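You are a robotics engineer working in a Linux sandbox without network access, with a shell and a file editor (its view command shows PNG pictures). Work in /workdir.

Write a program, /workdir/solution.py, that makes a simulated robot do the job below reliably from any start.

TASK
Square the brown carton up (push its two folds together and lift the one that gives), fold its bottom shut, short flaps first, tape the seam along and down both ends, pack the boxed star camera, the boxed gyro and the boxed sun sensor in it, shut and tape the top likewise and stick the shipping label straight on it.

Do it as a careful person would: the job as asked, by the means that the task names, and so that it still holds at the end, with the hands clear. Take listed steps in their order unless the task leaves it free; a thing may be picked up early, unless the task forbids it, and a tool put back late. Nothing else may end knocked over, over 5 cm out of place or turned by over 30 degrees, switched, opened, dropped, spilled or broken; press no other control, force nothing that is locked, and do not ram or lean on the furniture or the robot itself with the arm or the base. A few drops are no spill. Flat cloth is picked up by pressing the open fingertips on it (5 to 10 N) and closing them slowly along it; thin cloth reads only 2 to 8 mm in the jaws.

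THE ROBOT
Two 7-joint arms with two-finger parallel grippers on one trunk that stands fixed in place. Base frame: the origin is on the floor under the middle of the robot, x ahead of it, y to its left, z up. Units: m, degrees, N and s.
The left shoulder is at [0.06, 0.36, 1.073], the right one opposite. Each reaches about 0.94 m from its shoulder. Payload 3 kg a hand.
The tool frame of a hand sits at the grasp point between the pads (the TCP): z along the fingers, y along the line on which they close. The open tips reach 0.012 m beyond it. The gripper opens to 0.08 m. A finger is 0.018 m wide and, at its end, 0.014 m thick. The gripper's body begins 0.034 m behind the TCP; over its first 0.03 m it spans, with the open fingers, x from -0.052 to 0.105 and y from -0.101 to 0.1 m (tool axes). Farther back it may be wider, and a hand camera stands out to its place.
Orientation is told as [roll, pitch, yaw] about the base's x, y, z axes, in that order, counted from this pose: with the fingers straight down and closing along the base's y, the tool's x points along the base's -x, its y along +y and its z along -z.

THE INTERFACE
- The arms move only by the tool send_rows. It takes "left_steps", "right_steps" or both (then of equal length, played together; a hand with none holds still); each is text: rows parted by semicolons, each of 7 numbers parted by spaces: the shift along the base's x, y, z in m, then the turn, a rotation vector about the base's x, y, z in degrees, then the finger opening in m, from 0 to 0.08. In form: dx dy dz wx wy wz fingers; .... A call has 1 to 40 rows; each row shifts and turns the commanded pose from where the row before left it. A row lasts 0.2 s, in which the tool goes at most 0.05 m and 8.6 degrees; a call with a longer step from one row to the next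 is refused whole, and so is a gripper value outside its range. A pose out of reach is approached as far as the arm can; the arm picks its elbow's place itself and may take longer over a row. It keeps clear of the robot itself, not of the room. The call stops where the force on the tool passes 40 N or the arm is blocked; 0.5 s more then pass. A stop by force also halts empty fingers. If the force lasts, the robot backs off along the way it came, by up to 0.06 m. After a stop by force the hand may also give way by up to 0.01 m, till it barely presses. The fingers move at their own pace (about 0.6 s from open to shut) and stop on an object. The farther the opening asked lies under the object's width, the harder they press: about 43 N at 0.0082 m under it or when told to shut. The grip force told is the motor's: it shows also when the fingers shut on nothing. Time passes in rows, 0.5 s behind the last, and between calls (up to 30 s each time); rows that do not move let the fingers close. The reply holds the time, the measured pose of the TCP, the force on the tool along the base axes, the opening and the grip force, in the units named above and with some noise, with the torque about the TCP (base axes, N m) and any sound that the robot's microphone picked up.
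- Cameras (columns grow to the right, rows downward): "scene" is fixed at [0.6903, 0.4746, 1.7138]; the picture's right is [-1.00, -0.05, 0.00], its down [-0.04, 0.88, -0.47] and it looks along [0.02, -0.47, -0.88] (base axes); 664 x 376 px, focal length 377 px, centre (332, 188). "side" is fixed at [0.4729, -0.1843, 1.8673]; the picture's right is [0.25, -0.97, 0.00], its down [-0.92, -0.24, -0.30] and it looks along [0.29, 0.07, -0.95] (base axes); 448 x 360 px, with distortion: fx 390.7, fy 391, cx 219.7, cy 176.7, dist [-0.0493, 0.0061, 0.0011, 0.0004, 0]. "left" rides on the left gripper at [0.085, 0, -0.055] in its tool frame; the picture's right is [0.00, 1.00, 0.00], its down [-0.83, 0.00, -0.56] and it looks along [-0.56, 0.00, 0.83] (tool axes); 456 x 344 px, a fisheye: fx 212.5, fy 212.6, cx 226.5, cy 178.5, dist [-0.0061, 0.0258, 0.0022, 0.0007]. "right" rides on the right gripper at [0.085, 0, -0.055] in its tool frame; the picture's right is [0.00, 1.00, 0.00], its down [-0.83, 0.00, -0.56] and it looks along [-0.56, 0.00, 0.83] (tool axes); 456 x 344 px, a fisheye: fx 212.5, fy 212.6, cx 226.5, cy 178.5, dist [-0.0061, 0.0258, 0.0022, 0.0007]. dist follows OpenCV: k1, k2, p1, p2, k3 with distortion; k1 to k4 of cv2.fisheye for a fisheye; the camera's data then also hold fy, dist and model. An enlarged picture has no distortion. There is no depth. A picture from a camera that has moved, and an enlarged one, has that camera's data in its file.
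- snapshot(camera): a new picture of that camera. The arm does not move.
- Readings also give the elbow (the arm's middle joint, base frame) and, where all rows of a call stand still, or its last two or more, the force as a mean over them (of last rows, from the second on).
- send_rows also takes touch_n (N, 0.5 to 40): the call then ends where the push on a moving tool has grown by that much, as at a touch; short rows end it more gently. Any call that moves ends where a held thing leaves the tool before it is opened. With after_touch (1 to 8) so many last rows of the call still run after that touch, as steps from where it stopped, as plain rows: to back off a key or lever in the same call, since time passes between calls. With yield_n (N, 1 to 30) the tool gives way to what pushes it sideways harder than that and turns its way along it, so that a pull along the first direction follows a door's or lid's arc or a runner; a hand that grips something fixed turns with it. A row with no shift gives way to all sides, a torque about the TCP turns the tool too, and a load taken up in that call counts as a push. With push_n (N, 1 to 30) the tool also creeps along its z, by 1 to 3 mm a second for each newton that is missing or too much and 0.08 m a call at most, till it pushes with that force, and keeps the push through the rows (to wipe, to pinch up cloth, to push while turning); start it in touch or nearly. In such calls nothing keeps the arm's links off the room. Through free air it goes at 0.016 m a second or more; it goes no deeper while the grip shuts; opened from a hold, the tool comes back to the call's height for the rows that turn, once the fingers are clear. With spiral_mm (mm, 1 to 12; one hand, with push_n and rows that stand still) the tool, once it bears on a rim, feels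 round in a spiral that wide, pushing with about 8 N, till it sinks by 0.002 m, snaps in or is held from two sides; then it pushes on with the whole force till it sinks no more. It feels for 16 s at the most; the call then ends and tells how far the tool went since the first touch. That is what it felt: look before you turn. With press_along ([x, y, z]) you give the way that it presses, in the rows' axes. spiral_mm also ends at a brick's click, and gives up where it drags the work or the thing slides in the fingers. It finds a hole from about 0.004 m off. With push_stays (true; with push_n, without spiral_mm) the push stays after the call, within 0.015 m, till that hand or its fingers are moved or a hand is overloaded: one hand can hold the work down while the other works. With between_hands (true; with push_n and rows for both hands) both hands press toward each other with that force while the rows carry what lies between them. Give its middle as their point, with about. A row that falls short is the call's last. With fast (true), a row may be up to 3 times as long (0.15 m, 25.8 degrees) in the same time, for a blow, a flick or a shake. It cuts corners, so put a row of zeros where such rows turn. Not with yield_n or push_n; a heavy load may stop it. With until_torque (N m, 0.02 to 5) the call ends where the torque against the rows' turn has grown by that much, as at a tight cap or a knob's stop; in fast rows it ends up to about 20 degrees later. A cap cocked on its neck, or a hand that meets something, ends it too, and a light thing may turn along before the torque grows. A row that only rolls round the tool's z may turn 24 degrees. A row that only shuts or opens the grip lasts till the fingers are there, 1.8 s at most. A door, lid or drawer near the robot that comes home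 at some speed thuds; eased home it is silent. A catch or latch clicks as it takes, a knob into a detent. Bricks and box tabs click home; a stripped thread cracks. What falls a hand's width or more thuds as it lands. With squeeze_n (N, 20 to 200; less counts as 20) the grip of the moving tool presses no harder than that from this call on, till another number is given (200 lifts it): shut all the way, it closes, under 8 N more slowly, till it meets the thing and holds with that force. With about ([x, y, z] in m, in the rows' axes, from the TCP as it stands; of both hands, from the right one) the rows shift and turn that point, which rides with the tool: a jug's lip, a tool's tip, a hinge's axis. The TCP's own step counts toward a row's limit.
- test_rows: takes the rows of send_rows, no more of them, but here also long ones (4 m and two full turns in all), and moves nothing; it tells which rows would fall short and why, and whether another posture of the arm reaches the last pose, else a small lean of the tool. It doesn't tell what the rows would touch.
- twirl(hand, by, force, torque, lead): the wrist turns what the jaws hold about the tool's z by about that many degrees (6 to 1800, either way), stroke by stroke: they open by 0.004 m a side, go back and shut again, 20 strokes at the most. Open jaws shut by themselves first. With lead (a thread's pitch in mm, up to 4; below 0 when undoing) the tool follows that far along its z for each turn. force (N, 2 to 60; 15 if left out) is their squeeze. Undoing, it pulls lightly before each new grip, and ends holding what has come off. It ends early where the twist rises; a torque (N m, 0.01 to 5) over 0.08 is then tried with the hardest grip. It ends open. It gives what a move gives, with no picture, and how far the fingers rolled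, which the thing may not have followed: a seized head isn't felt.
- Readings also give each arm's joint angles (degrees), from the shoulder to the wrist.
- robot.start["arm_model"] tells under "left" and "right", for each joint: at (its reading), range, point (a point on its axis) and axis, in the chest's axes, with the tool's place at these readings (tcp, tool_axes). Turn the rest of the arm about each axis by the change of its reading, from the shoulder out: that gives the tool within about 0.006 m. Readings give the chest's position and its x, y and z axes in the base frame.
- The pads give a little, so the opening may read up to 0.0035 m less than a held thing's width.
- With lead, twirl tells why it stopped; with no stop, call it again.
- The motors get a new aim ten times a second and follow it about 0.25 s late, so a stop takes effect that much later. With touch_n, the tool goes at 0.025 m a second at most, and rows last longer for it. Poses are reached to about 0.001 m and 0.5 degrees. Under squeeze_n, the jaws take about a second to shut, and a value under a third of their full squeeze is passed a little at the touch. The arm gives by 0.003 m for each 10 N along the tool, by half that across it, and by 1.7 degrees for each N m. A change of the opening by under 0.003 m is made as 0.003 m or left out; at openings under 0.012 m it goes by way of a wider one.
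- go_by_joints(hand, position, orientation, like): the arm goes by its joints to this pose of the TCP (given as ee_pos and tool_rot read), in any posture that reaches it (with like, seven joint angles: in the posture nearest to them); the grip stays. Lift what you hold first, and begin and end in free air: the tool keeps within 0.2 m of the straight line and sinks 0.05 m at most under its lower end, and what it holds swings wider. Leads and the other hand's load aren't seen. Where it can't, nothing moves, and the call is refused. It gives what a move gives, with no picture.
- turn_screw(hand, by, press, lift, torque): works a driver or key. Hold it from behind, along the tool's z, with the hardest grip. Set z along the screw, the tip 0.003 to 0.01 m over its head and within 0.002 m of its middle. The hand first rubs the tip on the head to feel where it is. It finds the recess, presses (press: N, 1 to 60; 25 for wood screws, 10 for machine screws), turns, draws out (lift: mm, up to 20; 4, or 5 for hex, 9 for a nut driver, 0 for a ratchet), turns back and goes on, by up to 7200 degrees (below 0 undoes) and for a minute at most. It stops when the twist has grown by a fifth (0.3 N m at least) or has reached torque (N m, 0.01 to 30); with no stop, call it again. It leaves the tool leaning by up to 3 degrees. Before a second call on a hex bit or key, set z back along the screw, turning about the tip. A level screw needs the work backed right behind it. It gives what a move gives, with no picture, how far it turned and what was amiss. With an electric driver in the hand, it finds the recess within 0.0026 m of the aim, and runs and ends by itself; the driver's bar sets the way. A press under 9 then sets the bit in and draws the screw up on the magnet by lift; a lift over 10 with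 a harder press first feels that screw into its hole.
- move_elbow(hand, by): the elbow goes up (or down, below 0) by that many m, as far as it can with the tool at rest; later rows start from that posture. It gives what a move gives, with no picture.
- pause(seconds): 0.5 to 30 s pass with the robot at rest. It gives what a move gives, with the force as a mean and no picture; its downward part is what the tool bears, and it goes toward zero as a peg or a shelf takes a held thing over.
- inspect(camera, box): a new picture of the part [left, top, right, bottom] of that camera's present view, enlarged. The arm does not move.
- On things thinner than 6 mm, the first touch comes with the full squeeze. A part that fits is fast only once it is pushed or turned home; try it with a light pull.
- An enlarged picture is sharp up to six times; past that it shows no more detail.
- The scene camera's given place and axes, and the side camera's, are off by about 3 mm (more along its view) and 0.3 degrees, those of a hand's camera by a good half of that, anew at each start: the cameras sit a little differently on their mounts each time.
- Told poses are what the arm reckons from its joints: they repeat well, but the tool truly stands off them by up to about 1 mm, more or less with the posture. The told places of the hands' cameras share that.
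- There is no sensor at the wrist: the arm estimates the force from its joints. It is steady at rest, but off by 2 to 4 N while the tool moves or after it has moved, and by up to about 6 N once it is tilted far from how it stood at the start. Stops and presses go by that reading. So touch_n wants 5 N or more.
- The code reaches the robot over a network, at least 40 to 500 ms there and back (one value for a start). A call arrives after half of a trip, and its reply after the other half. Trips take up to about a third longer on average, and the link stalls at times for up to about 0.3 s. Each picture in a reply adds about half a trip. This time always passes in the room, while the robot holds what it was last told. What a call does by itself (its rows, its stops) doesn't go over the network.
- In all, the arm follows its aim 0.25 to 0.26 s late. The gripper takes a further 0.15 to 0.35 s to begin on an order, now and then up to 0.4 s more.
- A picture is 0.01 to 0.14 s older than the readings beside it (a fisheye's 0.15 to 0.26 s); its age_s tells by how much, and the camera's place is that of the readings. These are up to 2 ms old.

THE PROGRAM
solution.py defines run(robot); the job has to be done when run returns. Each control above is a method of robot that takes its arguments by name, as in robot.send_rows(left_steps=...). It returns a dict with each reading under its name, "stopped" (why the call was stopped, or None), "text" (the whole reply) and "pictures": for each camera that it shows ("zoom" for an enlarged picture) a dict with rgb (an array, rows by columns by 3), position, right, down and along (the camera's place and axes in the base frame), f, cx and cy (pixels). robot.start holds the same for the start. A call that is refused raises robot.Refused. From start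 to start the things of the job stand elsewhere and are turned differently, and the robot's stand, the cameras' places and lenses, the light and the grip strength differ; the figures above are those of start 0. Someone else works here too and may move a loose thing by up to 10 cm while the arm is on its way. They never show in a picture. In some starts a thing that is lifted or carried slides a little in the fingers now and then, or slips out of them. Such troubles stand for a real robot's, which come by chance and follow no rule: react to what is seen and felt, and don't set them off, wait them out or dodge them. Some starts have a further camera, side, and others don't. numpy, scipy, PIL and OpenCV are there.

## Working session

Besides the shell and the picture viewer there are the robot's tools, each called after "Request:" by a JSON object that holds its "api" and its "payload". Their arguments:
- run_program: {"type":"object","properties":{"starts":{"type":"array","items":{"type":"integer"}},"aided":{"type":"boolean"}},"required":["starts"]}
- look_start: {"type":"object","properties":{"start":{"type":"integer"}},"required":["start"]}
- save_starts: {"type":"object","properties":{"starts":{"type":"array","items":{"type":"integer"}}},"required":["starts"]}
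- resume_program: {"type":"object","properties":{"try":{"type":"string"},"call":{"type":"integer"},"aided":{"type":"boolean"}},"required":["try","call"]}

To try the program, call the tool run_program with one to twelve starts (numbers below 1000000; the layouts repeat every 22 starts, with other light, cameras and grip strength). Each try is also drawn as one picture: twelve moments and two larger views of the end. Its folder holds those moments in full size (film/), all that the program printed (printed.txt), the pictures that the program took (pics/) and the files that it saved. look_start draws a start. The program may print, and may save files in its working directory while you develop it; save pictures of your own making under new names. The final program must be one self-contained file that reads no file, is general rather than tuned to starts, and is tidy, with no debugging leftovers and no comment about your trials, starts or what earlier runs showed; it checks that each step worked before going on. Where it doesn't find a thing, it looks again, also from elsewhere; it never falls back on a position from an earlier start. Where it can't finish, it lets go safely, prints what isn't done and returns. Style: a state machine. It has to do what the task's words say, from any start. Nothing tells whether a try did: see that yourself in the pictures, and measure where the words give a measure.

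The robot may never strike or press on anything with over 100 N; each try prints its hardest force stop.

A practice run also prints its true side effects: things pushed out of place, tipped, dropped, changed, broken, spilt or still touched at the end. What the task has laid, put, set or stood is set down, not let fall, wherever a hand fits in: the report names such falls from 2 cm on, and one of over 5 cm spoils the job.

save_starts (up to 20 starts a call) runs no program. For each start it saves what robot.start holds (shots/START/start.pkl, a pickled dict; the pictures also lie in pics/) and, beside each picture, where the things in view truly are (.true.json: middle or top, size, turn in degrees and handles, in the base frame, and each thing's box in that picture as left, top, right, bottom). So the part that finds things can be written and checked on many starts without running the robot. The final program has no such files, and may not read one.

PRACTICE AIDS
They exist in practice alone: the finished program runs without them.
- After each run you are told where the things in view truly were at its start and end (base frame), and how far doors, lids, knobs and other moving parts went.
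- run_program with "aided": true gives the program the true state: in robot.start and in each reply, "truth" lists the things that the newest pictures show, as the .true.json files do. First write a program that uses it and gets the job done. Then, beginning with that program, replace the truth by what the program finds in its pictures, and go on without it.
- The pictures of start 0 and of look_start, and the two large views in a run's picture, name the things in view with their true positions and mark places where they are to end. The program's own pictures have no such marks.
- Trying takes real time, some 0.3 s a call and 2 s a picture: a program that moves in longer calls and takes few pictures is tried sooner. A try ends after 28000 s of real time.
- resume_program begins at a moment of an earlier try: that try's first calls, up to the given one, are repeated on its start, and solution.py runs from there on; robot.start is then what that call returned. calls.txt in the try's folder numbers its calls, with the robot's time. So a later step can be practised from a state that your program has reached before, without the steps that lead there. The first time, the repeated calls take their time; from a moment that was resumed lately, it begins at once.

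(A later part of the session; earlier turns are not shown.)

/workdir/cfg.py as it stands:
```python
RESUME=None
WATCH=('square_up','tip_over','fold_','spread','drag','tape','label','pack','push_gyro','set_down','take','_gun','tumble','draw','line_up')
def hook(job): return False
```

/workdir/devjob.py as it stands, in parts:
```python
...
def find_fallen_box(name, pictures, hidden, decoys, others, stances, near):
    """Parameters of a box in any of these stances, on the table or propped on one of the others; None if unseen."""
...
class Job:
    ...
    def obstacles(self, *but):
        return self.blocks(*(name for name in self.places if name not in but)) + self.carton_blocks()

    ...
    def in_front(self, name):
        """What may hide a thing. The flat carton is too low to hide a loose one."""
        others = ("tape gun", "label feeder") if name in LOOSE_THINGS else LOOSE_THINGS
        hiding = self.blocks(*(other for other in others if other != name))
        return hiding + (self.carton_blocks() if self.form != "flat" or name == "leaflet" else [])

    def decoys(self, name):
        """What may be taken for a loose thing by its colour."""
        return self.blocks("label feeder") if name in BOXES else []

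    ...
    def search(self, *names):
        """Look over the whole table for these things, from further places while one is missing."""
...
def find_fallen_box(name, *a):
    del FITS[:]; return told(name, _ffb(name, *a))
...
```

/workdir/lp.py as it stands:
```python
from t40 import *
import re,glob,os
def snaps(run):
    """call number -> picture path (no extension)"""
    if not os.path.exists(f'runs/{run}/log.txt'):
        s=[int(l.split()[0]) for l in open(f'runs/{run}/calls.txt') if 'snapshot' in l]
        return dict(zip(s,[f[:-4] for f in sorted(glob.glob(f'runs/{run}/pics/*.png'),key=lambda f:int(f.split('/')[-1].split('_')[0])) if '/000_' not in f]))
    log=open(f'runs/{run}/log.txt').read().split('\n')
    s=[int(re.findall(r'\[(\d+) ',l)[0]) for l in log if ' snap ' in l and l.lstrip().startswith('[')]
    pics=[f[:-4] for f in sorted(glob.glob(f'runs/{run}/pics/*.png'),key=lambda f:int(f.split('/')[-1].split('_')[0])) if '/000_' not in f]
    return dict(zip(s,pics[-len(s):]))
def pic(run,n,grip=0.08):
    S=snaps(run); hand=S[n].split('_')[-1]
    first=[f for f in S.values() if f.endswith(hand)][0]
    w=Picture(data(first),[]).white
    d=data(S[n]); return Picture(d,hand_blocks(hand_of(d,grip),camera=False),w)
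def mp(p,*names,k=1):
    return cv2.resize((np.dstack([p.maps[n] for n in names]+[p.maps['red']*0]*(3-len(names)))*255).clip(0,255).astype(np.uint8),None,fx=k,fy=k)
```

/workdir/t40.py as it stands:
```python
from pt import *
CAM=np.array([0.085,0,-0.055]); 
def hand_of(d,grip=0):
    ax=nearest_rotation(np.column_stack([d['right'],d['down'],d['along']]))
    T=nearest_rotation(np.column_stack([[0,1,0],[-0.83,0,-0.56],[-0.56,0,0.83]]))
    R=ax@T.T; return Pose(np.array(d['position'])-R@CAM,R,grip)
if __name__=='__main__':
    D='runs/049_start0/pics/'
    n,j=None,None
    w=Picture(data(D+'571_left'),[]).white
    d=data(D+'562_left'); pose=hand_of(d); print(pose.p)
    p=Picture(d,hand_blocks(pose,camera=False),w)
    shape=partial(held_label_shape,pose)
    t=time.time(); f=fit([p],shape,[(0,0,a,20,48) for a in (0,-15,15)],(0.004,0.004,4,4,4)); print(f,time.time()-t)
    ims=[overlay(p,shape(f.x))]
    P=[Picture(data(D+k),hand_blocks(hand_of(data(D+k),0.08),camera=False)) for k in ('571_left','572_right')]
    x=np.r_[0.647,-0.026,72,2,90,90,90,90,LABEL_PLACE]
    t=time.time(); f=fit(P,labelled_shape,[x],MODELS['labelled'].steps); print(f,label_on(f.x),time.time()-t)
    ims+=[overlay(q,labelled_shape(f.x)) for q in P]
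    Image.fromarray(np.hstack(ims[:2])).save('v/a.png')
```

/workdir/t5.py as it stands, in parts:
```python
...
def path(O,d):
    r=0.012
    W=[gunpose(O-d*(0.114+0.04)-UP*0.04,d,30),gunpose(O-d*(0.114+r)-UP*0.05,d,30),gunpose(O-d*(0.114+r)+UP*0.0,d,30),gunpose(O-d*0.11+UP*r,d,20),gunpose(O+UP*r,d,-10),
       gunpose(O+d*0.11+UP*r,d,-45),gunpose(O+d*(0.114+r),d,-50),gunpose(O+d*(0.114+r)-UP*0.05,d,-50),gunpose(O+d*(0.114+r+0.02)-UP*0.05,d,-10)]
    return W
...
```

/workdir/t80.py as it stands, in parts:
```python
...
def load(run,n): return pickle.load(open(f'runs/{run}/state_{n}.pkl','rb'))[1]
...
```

```bash
cd /workdir; cat t80.py; echo ------; cat t81.py; grep -h "find_fallen [gs][ytu][ran]" runs/0[78]*/log.txt | cut -c1-90 | head -0; grep "find_fallen [gs][ytu][ran]" runs/0[678]*/log.txt | cut -c1-130 | grep -v "tape gun" | awk '{$1=$1};1' | cut -c1-110
```

```text
from lp import *
import devjob
def load(run,n): return pickle.load(open(f'runs/{run}/state_{n}.pkl','rb'))[1]
run='076_start115'
j=load(run,362)
name='star camera'
FITS=[]
_f=job.fit
def f(*a,**k):
    r=_f(*a,**k); FITS.append(r); return r
job.fit=f
ims=[]
S=snaps(run)
for ks in ([k for k in S if k>362][:2],):
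    P=[pic(run,k) for k in ks]; del FITS[:]
    t=time.time(); x=find_fallen_box(name,P,j.in_front(name),j.decoys(name),j.obstacles(name),[0,1,2],j.places[name])
    print(x,round(time.time()-t,1))
    for r in FITS: print('    ',r.x.round(3),round(r.match,2),round(r.seen,2),round(clearance(skin(box_blocks(name,r.x),0.008),j.obstacles(name)),3), corners(box_blocks(name,r.x)[0])[:,2].min().round(3))
    ims.append(np.hstack([overlay(p,box_shape(name,x),k=2)[150:550,250:750] for p in P]))
Image.fromarray(np.vstack(ims)).save('v/a.png')
------
from lp import *
import devjob
FITS=[]
_f=job.fit
def f(*a,**k):
    r=_f(*a,**k); FITS.append(r); return r
job.fit=f
for run in sorted(os.listdir('runs')):
    if run<'056' or not os.path.exists(f'runs/{run}/log.txt'): continue
    log=open(f'runs/{run}/log.txt').read()
    for m in re.finditer(r'STATE set_right call (\d+)(.*?)(?=STATE|\Z)',log,re.S):
        n=int(m[1]); ff=re.search(r'find_fallen (gyro|sun sensor|star camera): .*truth: (.*)',m[2])
        if not ff: continue
        try: j=pickle.load(open(f'runs/{run}/state_{n}.pkl','rb'))[1]
        except Exception as e: print(run,n,e); continue
        name=ff[1]
        for k in BOXES:
            if k in j.places: j.places[k]=np.r_[j.places[k],0,0]
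        S=snaps(run); ks=[k for k in S if k>=n][:2]
        if run=='073_start115' and n>250: continue
        try: P=[pic(run,k) for k in ks]
        except Exception as e: print(run,n,e); continue
        del FITS[:]
        x=find_fallen_box(name,P,j.in_front(name),j.decoys(name),j.obstacles(name)+box_blocks(name,j.places[name]),[0,1,2],j.places[name])
        print(run,n,name,x.round(3) if x is not None else None,'|',ff[2][:70])
        print('      ',[(int(r.x[3]),round(r.match,2),round(r.seen,2))+((r.x[4:].round(3).tolist(),) if is_propped(r.x) else ()) for r in FITS[:6]])
runs/060_start6/log.txt: find_fallen sun sensor: [ 0.4758 0.426 180. 0. 0.74 ] fits [(0.82, 0.99, [0.476, 0.42
runs/060_start6/log.txt: find_fallen sun sensor: [ 0.4776 0.423 180. 0. 0.74 ] fits [(0.84, 0.97, [0.478, 0.42
runs/060_start6/log.txt: find_fallen sun sensor: [ 0.4765 0.423 180. 0. 0.74 ] fits [(0.84, 0.97, [0.476, 0.42
runs/060_start6/log.txt: find_fallen sun sensor: [ 0.4782 0.422 180. 0. 0.74 ] fits [(0.83, 0.98, [0.478, 0.42
runs/060_start6/log.txt: find_fallen sun sensor: [ 0.476 0.4258 180.2344 0. 0.74 ] fits [(0.82, 0.99, [0.476, 
runs/060_start6/log.txt: find_fallen sun sensor: [ 0.476 0.4251 180.2344 0. 0.74 ] fits [(0.82, 0.99, [0.476, 
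runs/060_start6/log.txt: find_fallen sun sensor: [ 0.476 0.4245 180. 0. 0.74 ] fits [(0.83, 0.98, [0.476, 0.42
runs/061_start6/log.txt: find_fallen sun sensor: [ 0.9443 0.0834 82.5 0. 0.74 ] fits [(0.93, 0.86, [0.944, 0.0
runs/061_start6/log.txt: find_fallen sun sensor: [ 0.9441 0.0839 81.5625 0. 0.74 ] fits [(0.94, 0.86, [0.944, 
runs/061_start6/log.txt: find_fallen sun sensor: [ 0.9443 0.0839 82.9688 0. 0.74 ] fits [(0.93, 0.85, [0.944, 
runs/061_start6/log.txt: find_fallen sun sensor: [ 0.9444 0.0836 83.4375 0. 0.74 ] fits [(0.93, 0.86, [0.944, 
runs/061_start6/log.txt: find_fallen sun sensor: [ 0.9435 0.0842 83.6719 0. 0.74 ] fits [(0.92, 0.85, [0.944, 
runs/061_start6/log.txt: find_fallen sun sensor: [ 0.9438 0.0845 82.9688 0. 0.74 ] fits [(0.92, 0.85, [0.944, 
runs/061_start6/log.txt: find_fallen sun sensor: [ 0.9438 0.0845 82.9688 0. 0.74 ] fits [(0.93, 0.85, [0.944, 
runs/067_start39/log.txt: find_fallen gyro: [ 0.9048 -0.1411 122.8125 0. 0.74 ] fits [(0.87, 0.83, [0.905, -0.
runs/067_start39/log.txt: find_fallen gyro: [ 0.9031 -0.1405 123.75 0. 0.74 ] fits [(0.92, 0.88, [0.903, -0.14
runs/067_start41/log.txt: find_fallen sun sensor: [ 0.5859 0.4914 92.8125 0. 0.74 ] fits [(0.98, 0.92, [0.586,
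runs/067_start41/log.txt: find_fallen sun sensor: [ 0.5844 0.4898 91.875 0. 0.74 ] fits [(0.96, 0.91, [0.584, 
runs/070_start33/log.txt: find_fallen gyro: [ 0.5859 0.3649 -15. 1. 0.74 ] fits [(0.89, 0.94, [0.586, 0.365, -
runs/070_start33/log.txt: find_fallen gyro: [ 0.5879 0.3664 -18.5156 0. 0.74 ] fits [(0.95, 0.9, [0.588, 0.366
runs/070_start33/log.txt: find_fallen sun sensor: [ 0.7967 0.5975 -16.875 0. 0.74 ] fits [(0.95, 0.84, [0.797,
runs/070_start33/log.txt: find_fallen sun sensor: [ 0.7998 0.5956 -15.4688 0. 0.74 ] fits [(0.96, 0.9, [0.8, 0
runs/070_start33/log.txt: find_fallen star camera: [ 0.7388 -0.4296 86.9531 1. 0.74 ] fits [(0.94, 0.82, [0.73
runs/070_start33/log.txt: find_fallen star camera: [ 0.7376 -0.4367 89.0625 1. 0.74 ] fits [(0.96, 0.89, [0.73
runs/070_start33/log.txt: find_fallen star camera: [ 0.7374 -0.4292 86.25 1. 0.74 ] fits [(0.94, 0.82, [0.737,
runs/070_start33/log.txt: find_fallen star camera: [ 0.737 -0.4385 88.125 1. 0.74 ] fits [(0.96, 0.89, [0.737,
runs/070_start33/log.txt: find_fallen star camera: [ 0.7374 -0.4292 86.25 1. 0.74 ] fits [(0.93, 0.81, [0.737,
runs/070_start33/log.txt: find_fallen star camera: [ 0.7361 -0.4364 88.5938 1. 0.74 ] fits [(0.96, 0.88, [0.73
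runs/070_start33/log.txt: find_fallen star camera: [ 0.7373 -0.4296 85.7812 1. 0.74 ] fits [(0.93, 0.82, [0.73
runs/070_start33/log.txt: find_fallen star camera: [ 0.736 -0.4357 88.125 1. 0.74 ] fits [(0.96, 0.89, [0.736,
runs/070_start33/log.txt: find_fallen star camera: [ 0.7363 -0.4285 85.3125 1. 0.74 ] fits [(0.94, 0.82, [0.73
runs/070_start33/log.txt: find_fallen star camera: [ 0.7349 -0.4351 87.1875 1. 0.74 ] fits [(0.96, 0.89, [0.73
runs/070_start33/log.txt: find_fallen star camera: [ 0.7365 -0.4286 85.3125 1. 0.74 ] fits [(0.94, 0.82, [0.73
runs/070_start33/log.txt: find_fallen star camera: [ 0.7343 -0.4364 87.4219 1. 0.74 ] fits [(0.96, 0.9, [0.734
runs/070_start33/log.txt: find_fallen star camera: [ 0.7365 -0.4282 84.8438 1. 0.74 ] fits [(0.94, 0.82, [0.73
runs/070_start33/log.txt: find_fallen star camera: [ 0.7349 -0.4348 86.9531 1. 0.74 ] fits [(0.96, 0.89, [0.73
runs/070_start33/log.txt: find_fallen star camera: [ 0.7357 -0.4286 83.4375 1. 0.74 ] fits [(0.94, 0.82, [0.73
runs/070_start33/log.txt: find_fallen star camera: [ 0.7336 -0.4351 86.7188 1. 0.74 ] fits [(0.96, 0.89, [0.73
runs/071_start33/log.txt: find_fallen gyro: [ 0.5788 0.4085 93.75 2. 0.74 ] fits [(0.95, 0.88, [0.579, 0.416, 
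runs/071_start33/log.txt: find_fallen gyro: [ 0.5817 0.4165 93.75 1. 0.74 ] fits [(0.89, 0.86, [0.582, 0.417, 
runs/071_start33/log.txt: find_fallen gyro: [ 0.5823 0.451 97.5 2. 0.74 ] fits [(0.89, 0.86, [0.582, 0.451, 97
runs/071_start33/log.txt: find_fallen gyro: [ 0.5813 0.4503 133.125 0. 0.74 ] fits [(0.95, 0.91, [0.581, 0.45,
runs/071_start33/log.txt: find_fallen sun sensor: [ 0.6985 0.5989 138.75 0. 0.74 ] fits [(0.96, 0.87, [0.697, 
runs/071_start33/log.txt: find_fallen sun sensor: [ 0.7005 0.5907 133.3594 1. 0.74 ] fits [(0.94, 0.91, [0.7, 
runs/071_start33/log.txt: find_fallen sun sensor: [0.702 0.5912 5.625 2. 0.74 ] fits [(0.93, 0.88, [0.702, 0.5
runs/071_start33/log.txt: find_fallen sun sensor: [0.7013 0.5904 0. 0. 0.74 ] fits [(0.96, 0.92, [0.701, 0.59,
runs/071_start33/log.txt: find_fallen star camera: [ 0.6663 -0.477 44.0625 0. 0.74 ] fits [(0.88, 0.81, [0.664
runs/071_start33/log.txt: find_fallen star camera: [ 0.6613 -0.4714 47.1094 1. 0.74 ] fits [(0.89, 0.84, [0.66
runs/071_start33/log.txt: find_fallen star camera: [ 0.621 -0.5081 52.0312 2. 0.74 ] fits [(0.91, 0.85, [0.621
runs/071_start33/log.txt: find_fallen star camera: [ 0.6253 -0.5081 37.2656 2. 0.74 ] fits [(0.82, 0.81, [0.62
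runs/071_start33/log.txt: find_fallen star camera: [ 0.6208 -0.508 52.9688 2. 0.74 ] fits [(0.91, 0.86, [0.621
runs/071_start33/log.txt: find_fallen star camera: [ 0.6195 -0.5085 135.9375 0. 0.74 ] fits [(0.94, 0.89, [0.6
runs/073_start115/log.txt: find_fallen star camera: [ 0.691 -0.4065 56.25 2. 0.74 ] fits [(0.92, 0.49, [0.691,
runs/073_start115/log.txt: find_fallen star camera: [ 0.7098 -0.3827 39.375 2. 0.74 ] fits [(0.78, 0.42, [0.71
runs/073_start115/log.txt: find_fallen star camera: [ 0.6934 -0.4018 55.0781 2. 0.74 ] fits [(0.96, 0.56, [0.6
runs/073_start115/log.txt: find_fallen star camera: [ 0.7128 -0.382 32.1094 2. 0.74 ] fits [(0.75, 0.39, [0.71
runs/073_start115/log.txt: find_fallen star camera: [ 0.6928 -0.4016 56.0156 2. 0.74 ] fits [(0.96, 0.56, [0.6
runs/073_start115/log.txt: find_fallen star camera: [ 0.6928 -0.4021 54.375 2. 0.74 ] fits [(0.96, 0.57, [0.69
runs/073_start115/log.txt: find_fallen star camera: [ 0.7128 -0.3816 33.75 2. 0.74 ] fits [(0.63, 0.53, [0.72,
runs/073_start115/log.txt: find_fallen star camera: [ 0.6932 -0.4018 54.375 2. 0.74 ] fits [(0.96, 0.56, [0.69
runs/073_start115/log.txt: find_fallen star camera: [ 0.6931 -0.4015 55.3125 2. 0.74 ] fits [(0.96, 0.56, [0.6
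runs/073_start115/log.txt: find_fallen star camera: [ 0.6932 -0.4016 54.8438 2. 0.74 ] fits [(0.96, 0.56, [0.6
runs/073_start115/log.txt: find_fallen star camera: [ 0.6928 -0.4021 53.9062 2. 0.74 ] fits [(0.96, 0.56, [0.6
runs/073_start115/log.txt: find_fallen star camera: [ 0.7121 -0.3824 33.75 2. 0.74 ] fits [(0.74, 0.38, [0.712
runs/073_start115/log.txt: find_fallen star camera: [ 0.6934 -0.4019 54.8438 2. 0.74 ] fits [(0.96, 0.56, [0.6
runs/073_start115/log.txt: find_fallen star camera: [ 0.6931 -0.4022 52.2656 2. 0.74 ] fits [(0.96, 0.55, [0.6
runs/073_start115/log.txt: find_fallen star camera: [ 0.7128 -0.3812 33.2812 2. 0.74 ] fits [(0.63, 0.52, [0.7
runs/073_start115/log.txt: find_fallen star camera: [ 0.6934 -0.4021 54.8438 2. 0.74 ] fits [(0.96, 0.55, [0.6
runs/073_start115/log.txt: find_fallen star camera: [ 0.6932 -0.4019 54.375 2. 0.74 ] fits [(0.96, 0.55, [0.69
runs/073_start115/log.txt: find_fallen star camera: [ 0.7118 -0.382 35.625 2. 0.74 ] fits [(0.75, 0.4, [0.712,
runs/073_start115/log.txt: find_fallen star camera: [ 0.6934 -0.4022 53.4375 2. 0.74 ] fits [(0.96, 0.55, [0.6
runs/073_start115/log.txt: find_fallen star camera: [ 0.6931 -0.4022 54.375 2. 0.74 ] fits [(0.96, 0.55, [0.69
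runs/073_start115/log.txt: find_fallen star camera: [ 0.6934 -0.4018 53.2031 2. 0.74 ] fits [(0.96, 0.55, [0.6
runs/073_start115/log.txt: find_fallen star camera: [ 0.6931 -0.4022 53.6719 2. 0.74 ] fits [(0.96, 0.56, [0.6
runs/073_start115/log.txt: find_fallen star camera: [ 0.7134 -0.3798 32.8125 2. 0.74 ] fits [(0.76, 0.4, [0.71
runs/073_start115/log.txt: find_fallen star camera: [ 0.6934 -0.4019 54.375 2. 0.74 ] fits [(0.96, 0.55, [0.69
runs/073_start115/log.txt: find_fallen star camera: [ 0.6934 -0.4019 54.375 2. 0.74 ] fits [(0.96, 0.55, [0.69
runs/073_start115/log.txt: find_fallen star camera: [ 0.6934 -0.4022 54.1406 2. 0.74 ] fits [(0.96, 0.55, [0.6
runs/073_start115/log.txt: find_fallen star camera: [ 0.6929 -0.4019 54.375 2. 0.74 ] fits [(0.96, 0.57, [0.69
runs/073_start115/log.txt: find_fallen star camera: [ 0.7128 -0.3811 33.75 2. 0.74 ] fits [(0.75, 0.39, [0.713
runs/073_start115/log.txt: find_fallen star camera: [ 0.6934 -0.4021 55.3125 2. 0.74 ] fits [(0.96, 0.56, [0.6
runs/075_start115/log.txt: find_fallen star camera: [ 0.717 -0.4145 60. 0. 0.74 0. 0. ] fits [(0.99, 0.96
runs/075_start115/log.txt: find_fallen star camera: [ 0.7015 -0.3925 58.125 0. 0.7838 -1.6875 -1.3125] fits [(
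runs/075_start115/log.txt: find_fallen star camera: [ 0.5789 -0.5209 46.875 0. 0.74 0. 0. ] fits [(0.93, 0.93
runs/075_start115/log.txt: find_fallen star camera: [ 0.8698 -0.3941 44.0625 0. 0.74 0. 0. ] fits [(0.95, 0.95
runs/075_start115/log.txt: find_fallen star camera: [ 0.8308 -0.366 42.1875 0. 0.7969 -0.9375 1.5 ] fits [(0.9
runs/075_start115/log.txt: find_fallen star camera: [ 0.7816 -0.5881 45.9375 0. 0.74 0. 0. ] fits [(0.92, 0.94
runs/075_start115/log.txt: find_fallen star camera: [ 0.7068 -0.3307 -4.2188 1. 0.74 0. 0. ] fits [(0.99, 0.93
runs/075_start115/log.txt: find_fallen star camera: [ 0.7078 -0.3271 -3.75 0. 0.74 0. 0. ] fits [(0.97, 0.94
runs/075_start115/log.txt: find_fallen star camera: [ 0.7043 -0.3292 -2.8125 1. 0.74 0. 0. ] fits [(0.92, 0.8,
runs/075_start115/log.txt: find_fallen star camera: [ 0.7053 -0.328 -1.875 1. 0.74 0. 0. ] fits [(0.91, 0.86
runs/075_start115/log.txt: find_fallen star camera: [ 0.5795 -0.5182 -10.3125 2. 0.74 0. 0. ] fits [(0.9
runs/075_start115/log.txt: find_fallen star camera: [ 0.5741 -0.5162 133.8281 0. 0.74 0. 0. ] fits [(0.9
runs/076_start115/log.txt: find_fallen star camera: [ 0.8253 -0.2538 179.2969 2. 0.74 0. 0. ] fits [(0.9
runs/076_start115/log.txt: find_fallen star camera: [ 0.8279 -0.2525 -6.5625 2. 0.74 0. 0. ] fits [(0.94, 0.9,
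runs/076_start115/log.txt: find_fallen star camera: [ 0.781 -0.5913 134.5312 0. 0.74 0. 0. ] fits [(0.9
runs/076_start115/log.txt: find_fallen star camera: [ 0.7008 -0.464 56.25 0. 0.74 0. 0. ] fits [(0.99, 0.92
runs/076_start115/log.txt: find_fallen star camera: [ 0.704 -0.4443 62.8125 0. 0.74 0. 0. ] fits [(0.98, 0.92
runs/076_start115/log.txt: find_fallen star camera: [ 0.7815 -0.3343 9.375 0. 0.74 0. 0. ] fits [(0.97, 0.96
runs/076_start115/log.txt: find_fallen star camera: [ 0.7589 -0.3182 8.4375 0. 0.7909 -8.375 -3. ] fits [(0.99
runs/076_start115/log.txt: find_fallen star camera: [ 0.7805 -0.5544 0. 0. 0.74 0. 0. ] fits [(0.94, 0.89
runs/076_start115/log.txt: find_fallen star camera: [ 0.7559 -0.4819 25.7812 0. 0.74 0. 0. ] fits [(0.95, 0.87
runs/076_start115/log.txt: find_fallen star camera: [ 0.7562 -0.4814 27.1875 0. 0.74 0. 0. ] fits [(0.92, 0.92
runs/077_start221/log.txt: find_fallen sun sensor: [ 0.8679 0.2886 60.4688 0. 0.74 0. 0. ] fits [(0.84, 0.87,
runs/077_start221/log.txt: find_fallen sun sensor: [ 0.8715 0.2918 58.125 0. 0.74 0. 0. ] fits [(0.93, 0.94,
runs/077_start238/log.txt: find_fallen star camera: [ 0.584 -0.5068 137.8125 0. 0.74 0. 0. ] fits [(0.9
runs/077_start238/log.txt: find_fallen star camera: [ 0.5806 -0.5059 139.6875 0. 0.74 0. 0. ] fits [(0.9
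runs/077_start239/log.txt: find_fallen star camera: [ 0.6432 -0.1609 9.6094 0. 0.74 0. 0. ] fits [(0.99, 0.95
runs/077_start239/log.txt: find_fallen star camera: [ 0.6434 -0.1605 9.6094 0. 0.74 0. 0. ] fits [(0.98, 0.94
runs/077_start239/log.txt: find_fallen star camera: [ 0.6102 -0.2191 21.0938 0. 0.74 0. 0. ] fits [(0.99, 0.94
runs/077_start239/log.txt: find_fallen star camera: [ 0.6103 -0.2194 21.5625 0. 0.74 0. 0. ] fits [(0.96, 0.9,
runs/078_start443/log.txt: find_fallen gyro: [ 0.5827 0.1092 78.75 2. 0.74 0. 0. ] fits [(0.98, 0.83, [0.58
runs/078_start443/log.txt: find_fallen gyro: [ 0.5858 0.11 77.8125 2. 0.74 0. 0. ] fits [(0.99, 0.9, [0.586
runs/078_start443/log.txt: find_fallen gyro: [ 0.5767 0.3026 95.625 2. 0.74 0. 0. ] fits [(0.91, 0.87, [0.57
runs/078_start443/log.txt: find_fallen gyro: [ 0.5771 0.3047 45. 0. 0.74 0. 0. ] fits [(0.91, 0.89, [0.57
runs/078_start448/log.txt: find_fallen sun sensor: [ 0.7403 0.5338 -10.3125 0. 0.74 0. 0. ] fits [(0.93
runs/078_start448/log.txt: find_fallen sun sensor: [ 0.7383 0.5348 -8.4375 0. 0.74 0. 0. ] fits [(0.94, 0.9,
runs/078_start448/log.txt: find_fallen sun sensor: [ 0.6662 0.1653 144.8438 0. 0.74 0. 0. ] fits [(0.99
runs/078_start448/log.txt: find_fallen sun sensor: [ 0.665 0.1631 142.9688 0. 0.74 0. 0. ] fits [(0.9,
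runs/078_start456/log.txt: find_fallen star camera: [ 0.6705 -0.4316 20.625 0. 0.74 0. 0. ] fits [(0.97, 0.96
runs/078_start456/log.txt: find_fallen star camera: [ 0.6692 -0.4288 24.375 1. 0.74 0. 0. ] fits [(0.91, 0.91
runs/078_start456/log.txt: find_fallen star camera: [ 0.6186 -0.4678 52.0312 2. 0.74 0. 0. ] fits [(0.93, 0.87
runs/078_start456/log.txt: find_fallen star camera: [ 0.6201 -0.4657 46.875 0. 0.74 0. 0. ] fits [(0.92, 0.93
runs/078_start456/log.txt: find_fallen star camera: [ 0.6204 -0.4647 46.875 0. 0.74 0. 0. ] fits [(0.94, 0.88
runs/078_start456/log.txt: find_fallen star camera: [ 0.6198 -0.4664 47.3438 0. 0.74 0. 0. ] fits [(0.92, 0.93
runs/083_start662/log.txt: find_fallen gyro: [ 0.6428 0.2796 145.5469 0. 0.74 0. 0. ] fits [(0.96, 0.88
runs/083_start662/log.txt: find_fallen gyro: [ 0.6434 0.2803 142.5 0. 0.74 0. 0. ] fits [(0.91, 0.87
runs/083_start891/log.txt: find_fallen sun sensor: [ 0.6884 0.3225 21.5625 0. 0.74 0. 0. ] fits [(0.83, 0.9,
runs/083_start891/log.txt: find_fallen sun sensor: [ 0.6893 0.3227 22.5 0. 0.74 0. 0. ] fits [(0.96, 0.93,
runs/083_start892/log.txt: find_fallen star camera: [ 0.6641 -0.4881 87.8906 0. 0.74 0. 0. ] fits [(0.96, 0.88
runs/083_start892/log.txt: find_fallen star camera: [ 0.6628 -0.4887 84.8438 0. 0.74 0. 0. ] fits [(0.93, 0.93
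runs/086_start1106/log.txt: find_fallen sun sensor: [ 0.9161 0.1606 78.75 0. 0.74 0. 0. ] fits [(0.94, 0.91
runs/086_start1106/log.txt: find_fallen sun sensor: [ 0.917 0.1615 79.6875 0. 0.74 0. 0. ] fits [(0.97, 0.93
runs/086_start1114/log.txt: find_fallen gyro: [ 0.5618 0.2401 52.7344 2. 0.74 0. 0. ] fits [(0.92, 0.82, [0.5
runs/086_start1114/log.txt: find_fallen gyro: [ 0.559 0.2403 45.4688 2. 0.74 0. 0. ] fits [(0.9, 0.85, [0.55
runs/086_start1114/log.txt: find_fallen gyro: [ 0.578 0.2347 135. 0. 0.74 0. 0. ] fits [(0.87, 0.9
runs/086_start1114/log.txt: find_fallen gyro: [ 0.6126 0.1714 15. 0. 0.74 0. 0. ] fits [(0.98, 0.93, [0.6
runs/086_start1114/log.txt: find_fallen gyro: [ 0.6034 0.1658 10.3125 2. 0.74 0. 0. ] fits [(0.95, 0.93, [0.6
runs/086_start1114/log.txt: find_fallen gyro: [ 0.6123 0.172 15. 0. 0.74 0. 0. ] fits [(0.97, 0.9, [0.61
runs/086_start1114/log.txt: find_fallen gyro: [0.6034 0.166 9.6094 2. 0.74 0. 0. ] fits [(0.95, 0.94, [0.612, 
runs/086_start1114/log.txt: find_fallen gyro: [ 0.6133 0.172 14.0625 0. 0.74 0. 0. ] fits [(0.98, 0.92, [0.6
runs/086_start1114/log.txt: find_fallen gyro: [ 0.6034 0.1658 10.3125 2. 0.74 0. 0. ] fits [(0.95, 0.93, [0.6
runs/086_start1114/log.txt: find_fallen gyro: [ 0.6126 0.1714 15.9375 0. 0.74 0. 0. ] fits [(0.98, 0.92, [0.6
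runs/086_start1114/log.txt: find_fallen gyro: [0.6032 0.166 9.375 2. 0.74 0. 0. ] fits [(0.95, 0.93, [0.612, 0
runs/086_start1114/log.txt: find_fallen gyro: [ 0.6128 0.1712 14.5312 0. 0.74 0. 0. ] fits [(0.99, 0.95, [0.6
runs/086_start1114/log.txt: find_fallen gyro: [0.6034 0.166 9.8438 2. 0.74 0. 0. ] fits [(0.95, 0.93, [0.613, 
runs/086_start1114/log.txt: find_fallen gyro: [ 0.6124 0.1714 15.9375 0. 0.74 0. 0. ] fits [(0.99, 0.95, [0.6
runs/086_start1114/log.txt: find_fallen gyro: [ 0.6034 0.166 10.5469 2. 0.74 0. 0. ] fits [(0.95, 0.93, [0.6
runs/086_start1114/log.txt: find_fallen gyro: [ 0.6124 0.1711 14.7656 0. 0.74 0. 0. ] fits [(0.99, 0.92, [0.6
runs/086_start1114/log.txt: find_fallen gyro: [0.6034 0.166 9.375 2. 0.74 0. 0. ] fits [(0.95, 0.94, [0.612, 0
```

```bash
cd /workdir; cat > t95.py <<'E'
from lp import *
import devjob
FITS=[]
_f=job.fit
def f(*a,**k):
    r=_f(*a,**k); FITS.append(r); return r
job.fit=f
for run in sorted(os.listdir('runs')):
    if run<'075' or not os.path.exists(f'runs/{run}/log.txt'): continue
    log=open(f'runs/{run}/log.txt').read()
    seen=0
    for m in re.finditer(r'STATE set_right call (\d+)(.*?)(?=STATE|\Z)',log,re.S):
        n=int(m[1]); ff=re.search(r'find_fallen (gyro|sun sensor|star camera): .*truth: (.*)',m[2])
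        if not ff: continue
        if '1114' in run and n>320: continue
        try: j=pickle.load(open(f'runs/{run}/state_{n}.pkl','rb'))[1]
        except Exception as e: print(run,n,e); continue
        name=ff[1]
        S=snaps(run); ks=[k for k in S if k>n][:2]
        side='left' if j.places[name][1]>0.05 else 'right'
        before=[k for k in S if k<=n and S[k].endswith(side)][-1:]
        for K in (ks,ks+before):
            if K is not ks and n not in S: continue
            P=[pic(run,k) for k in K]
            del FITS[:]
            x=find_fallen_box(name,P,j.in_front(name),j.decoys(name),j.obstacles(name),[0,1,2],j.places[name])
            print(run,n,name[:4],len(K),x[:5].round(3) if x is not None else None,[(int(r.x[3]),round(r.match,2),round(r.seen,2)) for r in FITS[:3]])
E
time python3 t95.py 2>&1 | cut -c1-170
```

```text
075_start115 246 star 2 [ 0.702 -0.392 58.125  0.     0.784] [(0, 0.74, 0.87), (1, 0.76, 0.87), (2, 0.83, 0.9)]
075_start115 246 star 3 [ 0.702 -0.393 58.125  0.     0.784] [(0, 0.72, 1.0), (1, 0.72, 1.0), (2, 0.79, 0.88)]
075_start115 264 star 2 [ 0.579 -0.521 46.875  0.     0.74 ] [(0, 0.94, 0.9), (1, 0.93, 0.93), (2, 0.66, 0.7)]
075_start115 311 star 2 [ 0.831 -0.366 42.188  0.     0.797] [(0, 0.77, 0.91), (1, 0.77, 0.87), (2, 0.81, 0.87)]
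075_start115 311 star 3 [ 0.831 -0.366 42.188  0.     0.797] [(0, 0.75, 1.0), (1, 0.74, 1.0), (2, 0.77, 0.93)]
075_start115 329 star 2 [ 0.782 -0.588 45.938  0.     0.74 ] [(0, 0.95, 0.91), (1, 0.92, 0.94), (2, 0.64, 0.73)]
075_start115 360 star 2 [ 0.708 -0.327 -3.75   0.     0.74 ] [(0, 0.87, 0.84), (1, 0.95, 0.85), (2, 0.64, 0.64)]
075_start115 360 star 3 [ 0.706 -0.329 -2.344  1.     0.74 ] [(0, 0.85, 0.8), (1, 0.94, 0.85), (2, 0.67, 0.69)]
075_start115 399 star 2 [ 0.707 -0.325 -2.812  0.     0.74 ] [(0, 0.83, 0.85), (1, 0.91, 0.86), (2, 0.6, 0.73)]
075_start115 399 star 3 [ 0.707 -0.326 -2.578  0.     0.74 ] [(0, 0.82, 0.85), (1, 0.9, 0.86), (2, 0.63, 0.74)]
075_start115 417 star 2 [  0.579  -0.518 -10.781   2.      0.74 ] [(0, 0.6, 0.84), (1, 0.63, 0.85), (2, 0.91, 0.88)]
075_start115 438 star 2 [  0.574  -0.516 133.828   0.      0.74 ] [(0, 0.95, 0.91), (1, 0.89, 0.92), (2, 0.68, 0.95)]
076_start115 311 star 2 [ 0.828 -0.252 -5.859  2.     0.74 ] [(0, 0.75, 0.57), (1, 0.76, 0.55), (2, 0.91, 0.87)]
076_start115 311 star 3 [ 0.828 -0.254 -1.875  2.     0.74 ] [(0, 0.71, 0.76), (1, 0.72, 0.83), (2, 0.92, 0.86)]
076_start115 329 star 2 [  0.781  -0.591 134.531   0.      0.74 ] [(0, 0.95, 0.92), (1, 0.89, 0.92), (2, 0.69, 0.95)]
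076_start115 362 star 2 [ 0.694 -0.453 69.375  0.     0.762] [(0, 0.85, 0.93), (1, 0.81, 0.97), (2, 0.8, 0.88)]
076_start115 362 star 3 [ 0.693 -0.455 72.188  0.     0.761] [(0, 0.84, 0.97), (1, 0.83, 0.98), (2, 0.75, 0.87)]
076_start115 412 star 2 [ 0.759 -0.318  8.438  0.     0.791] [(0, 0.73, 0.98), (1, 0.75, 0.98), (2, 0.78, 0.98)]
076_start115 412 star 3 [ 0.759 -0.318  8.672  0.     0.791] [(0, 0.78, 1.0), (1, 0.76, 1.0), (2, 0.78, 0.97)]
076_start115 430 star 2 [ 0.781 -0.554  0.     0.     0.74 ] [(0, 0.94, 0.89), (1, 0.91, 0.92), (2, 0.62, 0.83)]
076_start115 464 star 2 [ 0.756 -0.481 27.188  0.     0.74 ] [(0, 0.94, 0.9), (1, 0.92, 0.92), (2, 0.66, 0.77)]
076_start115 464 star 3 [ 0.756 -0.481 26.719  0.     0.74 ] [(0, 0.94, 0.89), (1, 0.92, 0.93), (2, 0.63, 0.79)]
077_start221 201 sun  2 [ 0.872  0.292 58.125  0.     0.74 ] [(0, 0.92, 0.84), (1, 0.84, 0.84), (2, 0.72, 0.87)]
077_start221 201 sun  3 [ 0.87   0.291 58.594  0.     0.74 ] [(0, 0.87, 0.84), (1, 0.81, 0.84), (2, 0.68, 0.88)]
077_start238 234 star 2 [  0.581  -0.506 139.688   0.      0.74 ] [(0, 0.96, 0.92), (1, 0.88, 0.91), (2, 0.7, 0.97)]
077_start238 234 star 3 [  0.581  -0.506 139.688   0.      0.74 ] [(0, 0.95, 0.92), (1, 0.87, 0.91), (2, 0.65, 0.95)]
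077_start239 266 star 2 [ 0.643 -0.16   9.609  0.     0.74 ] [(0, 0.97, 0.94), (1, 0.93, 0.91), (2, 0.76, 0.78)]
077_start239 266 star 3 [ 0.643 -0.161  9.375  0.     0.74 ] [(0, 0.98, 0.94), (1, 0.91, 0.95), (2, 0.77, 0.95)]
077_start239 309 star 2 [ 0.61  -0.219 21.562  0.     0.74 ] [(0, 0.96, 0.9), (1, 0.89, 0.91), (2, 0.67, 0.79)]
077_start239 309 star 3 [ 0.61  -0.219 21.562  0.     0.74 ] [(0, 0.97, 0.94), (1, 0.88, 0.95), (2, 0.7, 0.99)]
078_start443 189 gyro 2 [ 0.586  0.11  77.812  2.     0.74 ] [(0, 0.86, 0.83), (1, 0.88, 0.81), (2, 0.95, 0.84)]
078_start443 189 gyro 3 [ 0.584  0.11  77.344  2.     0.74 ] [(0, 0.86, 0.79), (1, 0.89, 0.79), (2, 0.95, 0.83)]
078_start443 207 gyro 2 [ 0.577  0.303 95.625  2.     0.74 ] [(0, 0.76, 0.83), (1, 0.8, 0.9), (2, 0.91, 0.87)]
078_start443 228 gyro 2 [ 0.577  0.305 45.     0.     0.74 ] [(0, 0.91, 0.89), (1, 0.8, 0.87), (2, 0.7, 0.96)]
078_start448 219 sun  2 [ 0.738  0.535 -8.438  0.     0.74 ] [(0, 0.95, 0.88), (1, 0.85, 0.87), (2, 0.69, 0.91)]
078_start448 219 sun  3 [ 0.739  0.534 -7.031  0.     0.74 ] [(0, 0.94, 0.88), (1, 0.83, 0.9), (2, 0.68, 0.93)]
078_start448 248 sun  2 [  0.665   0.163 142.969   0.      0.74 ] [(0, 0.92, 0.88), (1, 0.91, 0.87), (2, 0.8, 0.79)]
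078_start448 248 sun  3 [  0.665   0.164 143.906   0.      0.74 ] [(0, 0.93, 0.88), (1, 0.86, 0.89), (2, 0.79, 0.96)]
078_start456 280 star 2 [ 0.669 -0.429 24.375  1.     0.74 ] [(0, 0.82, 0.82), (1, 0.9, 0.88), (2, 0.71, 0.76)]
078_start456 280 star 3 [ 0.67  -0.428 23.438  0.     0.74 ] [(0, 0.85, 0.85), (1, 0.92, 0.88), (2, 0.67, 0.77)]
078_start456 298 star 2 [ 0.619 -0.468 52.031  2.     0.74 ] [(0, 0.62, 0.82), (1, 0.67, 0.92), (2, 0.93, 0.87)]
078_start456 318 star 2 [ 0.62  -0.466 46.875  0.     0.74 ] [(0, 0.95, 0.9), (1, 0.92, 0.93), (2, 0.64, 0.74)]
078_start456 348 star 2 [ 0.62  -0.466 47.344  0.     0.74 ] [(0, 0.95, 0.89), (1, 0.92, 0.93), (2, 0.64, 0.74)]
078_start456 348 star 3 [ 0.62  -0.466 47.812  0.     0.74 ] [(0, 0.94, 0.89), (1, 0.91, 0.93), (2, 0.63, 0.73)]
083_start662 195 gyro 2 [  0.643   0.28  142.5     0.      0.74 ] [(0, 0.91, 0.87), (1, 0.82, 0.89), (2, 0.69, 0.77)]
083_start662 195 gyro 3 [  0.643   0.28  143.203   0.      0.74 ] [(0, 0.92, 0.87), (1, 0.84, 0.93), (2, 0.72, 0.99)]
083_start891 231 sun  2 [ 0.689  0.323 22.5    0.     0.74 ] [(0, 0.95, 0.91), (1, 0.84, 0.86), (2, 0.68, 0.94)]
083_start891 231 sun  3 [ 0.689  0.323 22.5    0.     0.74 ] [(0, 0.96, 0.9), (1, 0.81, 0.88), (2, 0.71, 0.99)]
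083_start892 34 star 2 [ 0.663 -0.489 84.844  0.     0.74 ] [(0, 0.94, 0.89), (1, 0.93, 0.93), (2, 0.64, 0.73)]
083_start892 34 star 3 [ 0.664 -0.488 85.547  0.     0.74 ] [(0, 0.94, 0.89), (1, 0.92, 0.92), (2, 0.66, 0.8)]
086_start1106 24 sun  2 [ 0.917  0.162 79.688  0.     0.74 ] [(0, 0.96, 0.89), (1, 0.91, 0.9), (2, 0.67, 0.73)]
086_start1106 24 sun  3 [ 0.917  0.161 79.688  0.     0.74 ] [(0, 0.96, 0.89), (1, 0.92, 0.9), (2, 0.67, 0.73)]
086_start1114 238 gyro 2 [ 0.559  0.24  45.469  2.     0.74 ] [(0, 0.7, 0.91), (1, 0.73, 0.79), (2, 0.9, 0.85)]
086_start1114 238 gyro 3 [ 0.56  0.24 48.75  2.    0.74] [(0, 0.66, 0.71), (1, 0.72, 0.78), (2, 0.9, 0.84)]
086_start1114 256 gyro 2 [  0.578   0.235 135.      0.      0.74 ] [(0, 0.91, 0.86), (1, 0.87, 0.9), (2, 0.71, 0.81)]
086_start1114 293 gyro 2 [ 0.603  0.166 10.312  2.     0.74 ] [(0, 0.92, 0.86), (1, 0.82, 0.86), (2, 0.85, 0.96)]
086_start1114 293 gyro 3 [ 0.612  0.171 15.     0.     0.74 ] [(0, 0.91, 0.86), (1, 0.85, 0.91), (2, 0.79, 0.86)]
086_start1114 316 gyro 2 [0.603 0.166 9.609 2.    0.74 ] [(0, 0.92, 0.86), (1, 0.82, 0.86), (2, 0.84, 0.95)]
086_start1114 316 gyro 3 [ 0.612  0.171 15.938  0.     0.74 ] [(0, 0.92, 0.86), (1, 0.85, 0.91), (2, 0.79, 0.87)]
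real	0m46.019s
user	0m46.095s
sys	0m0.251s
```

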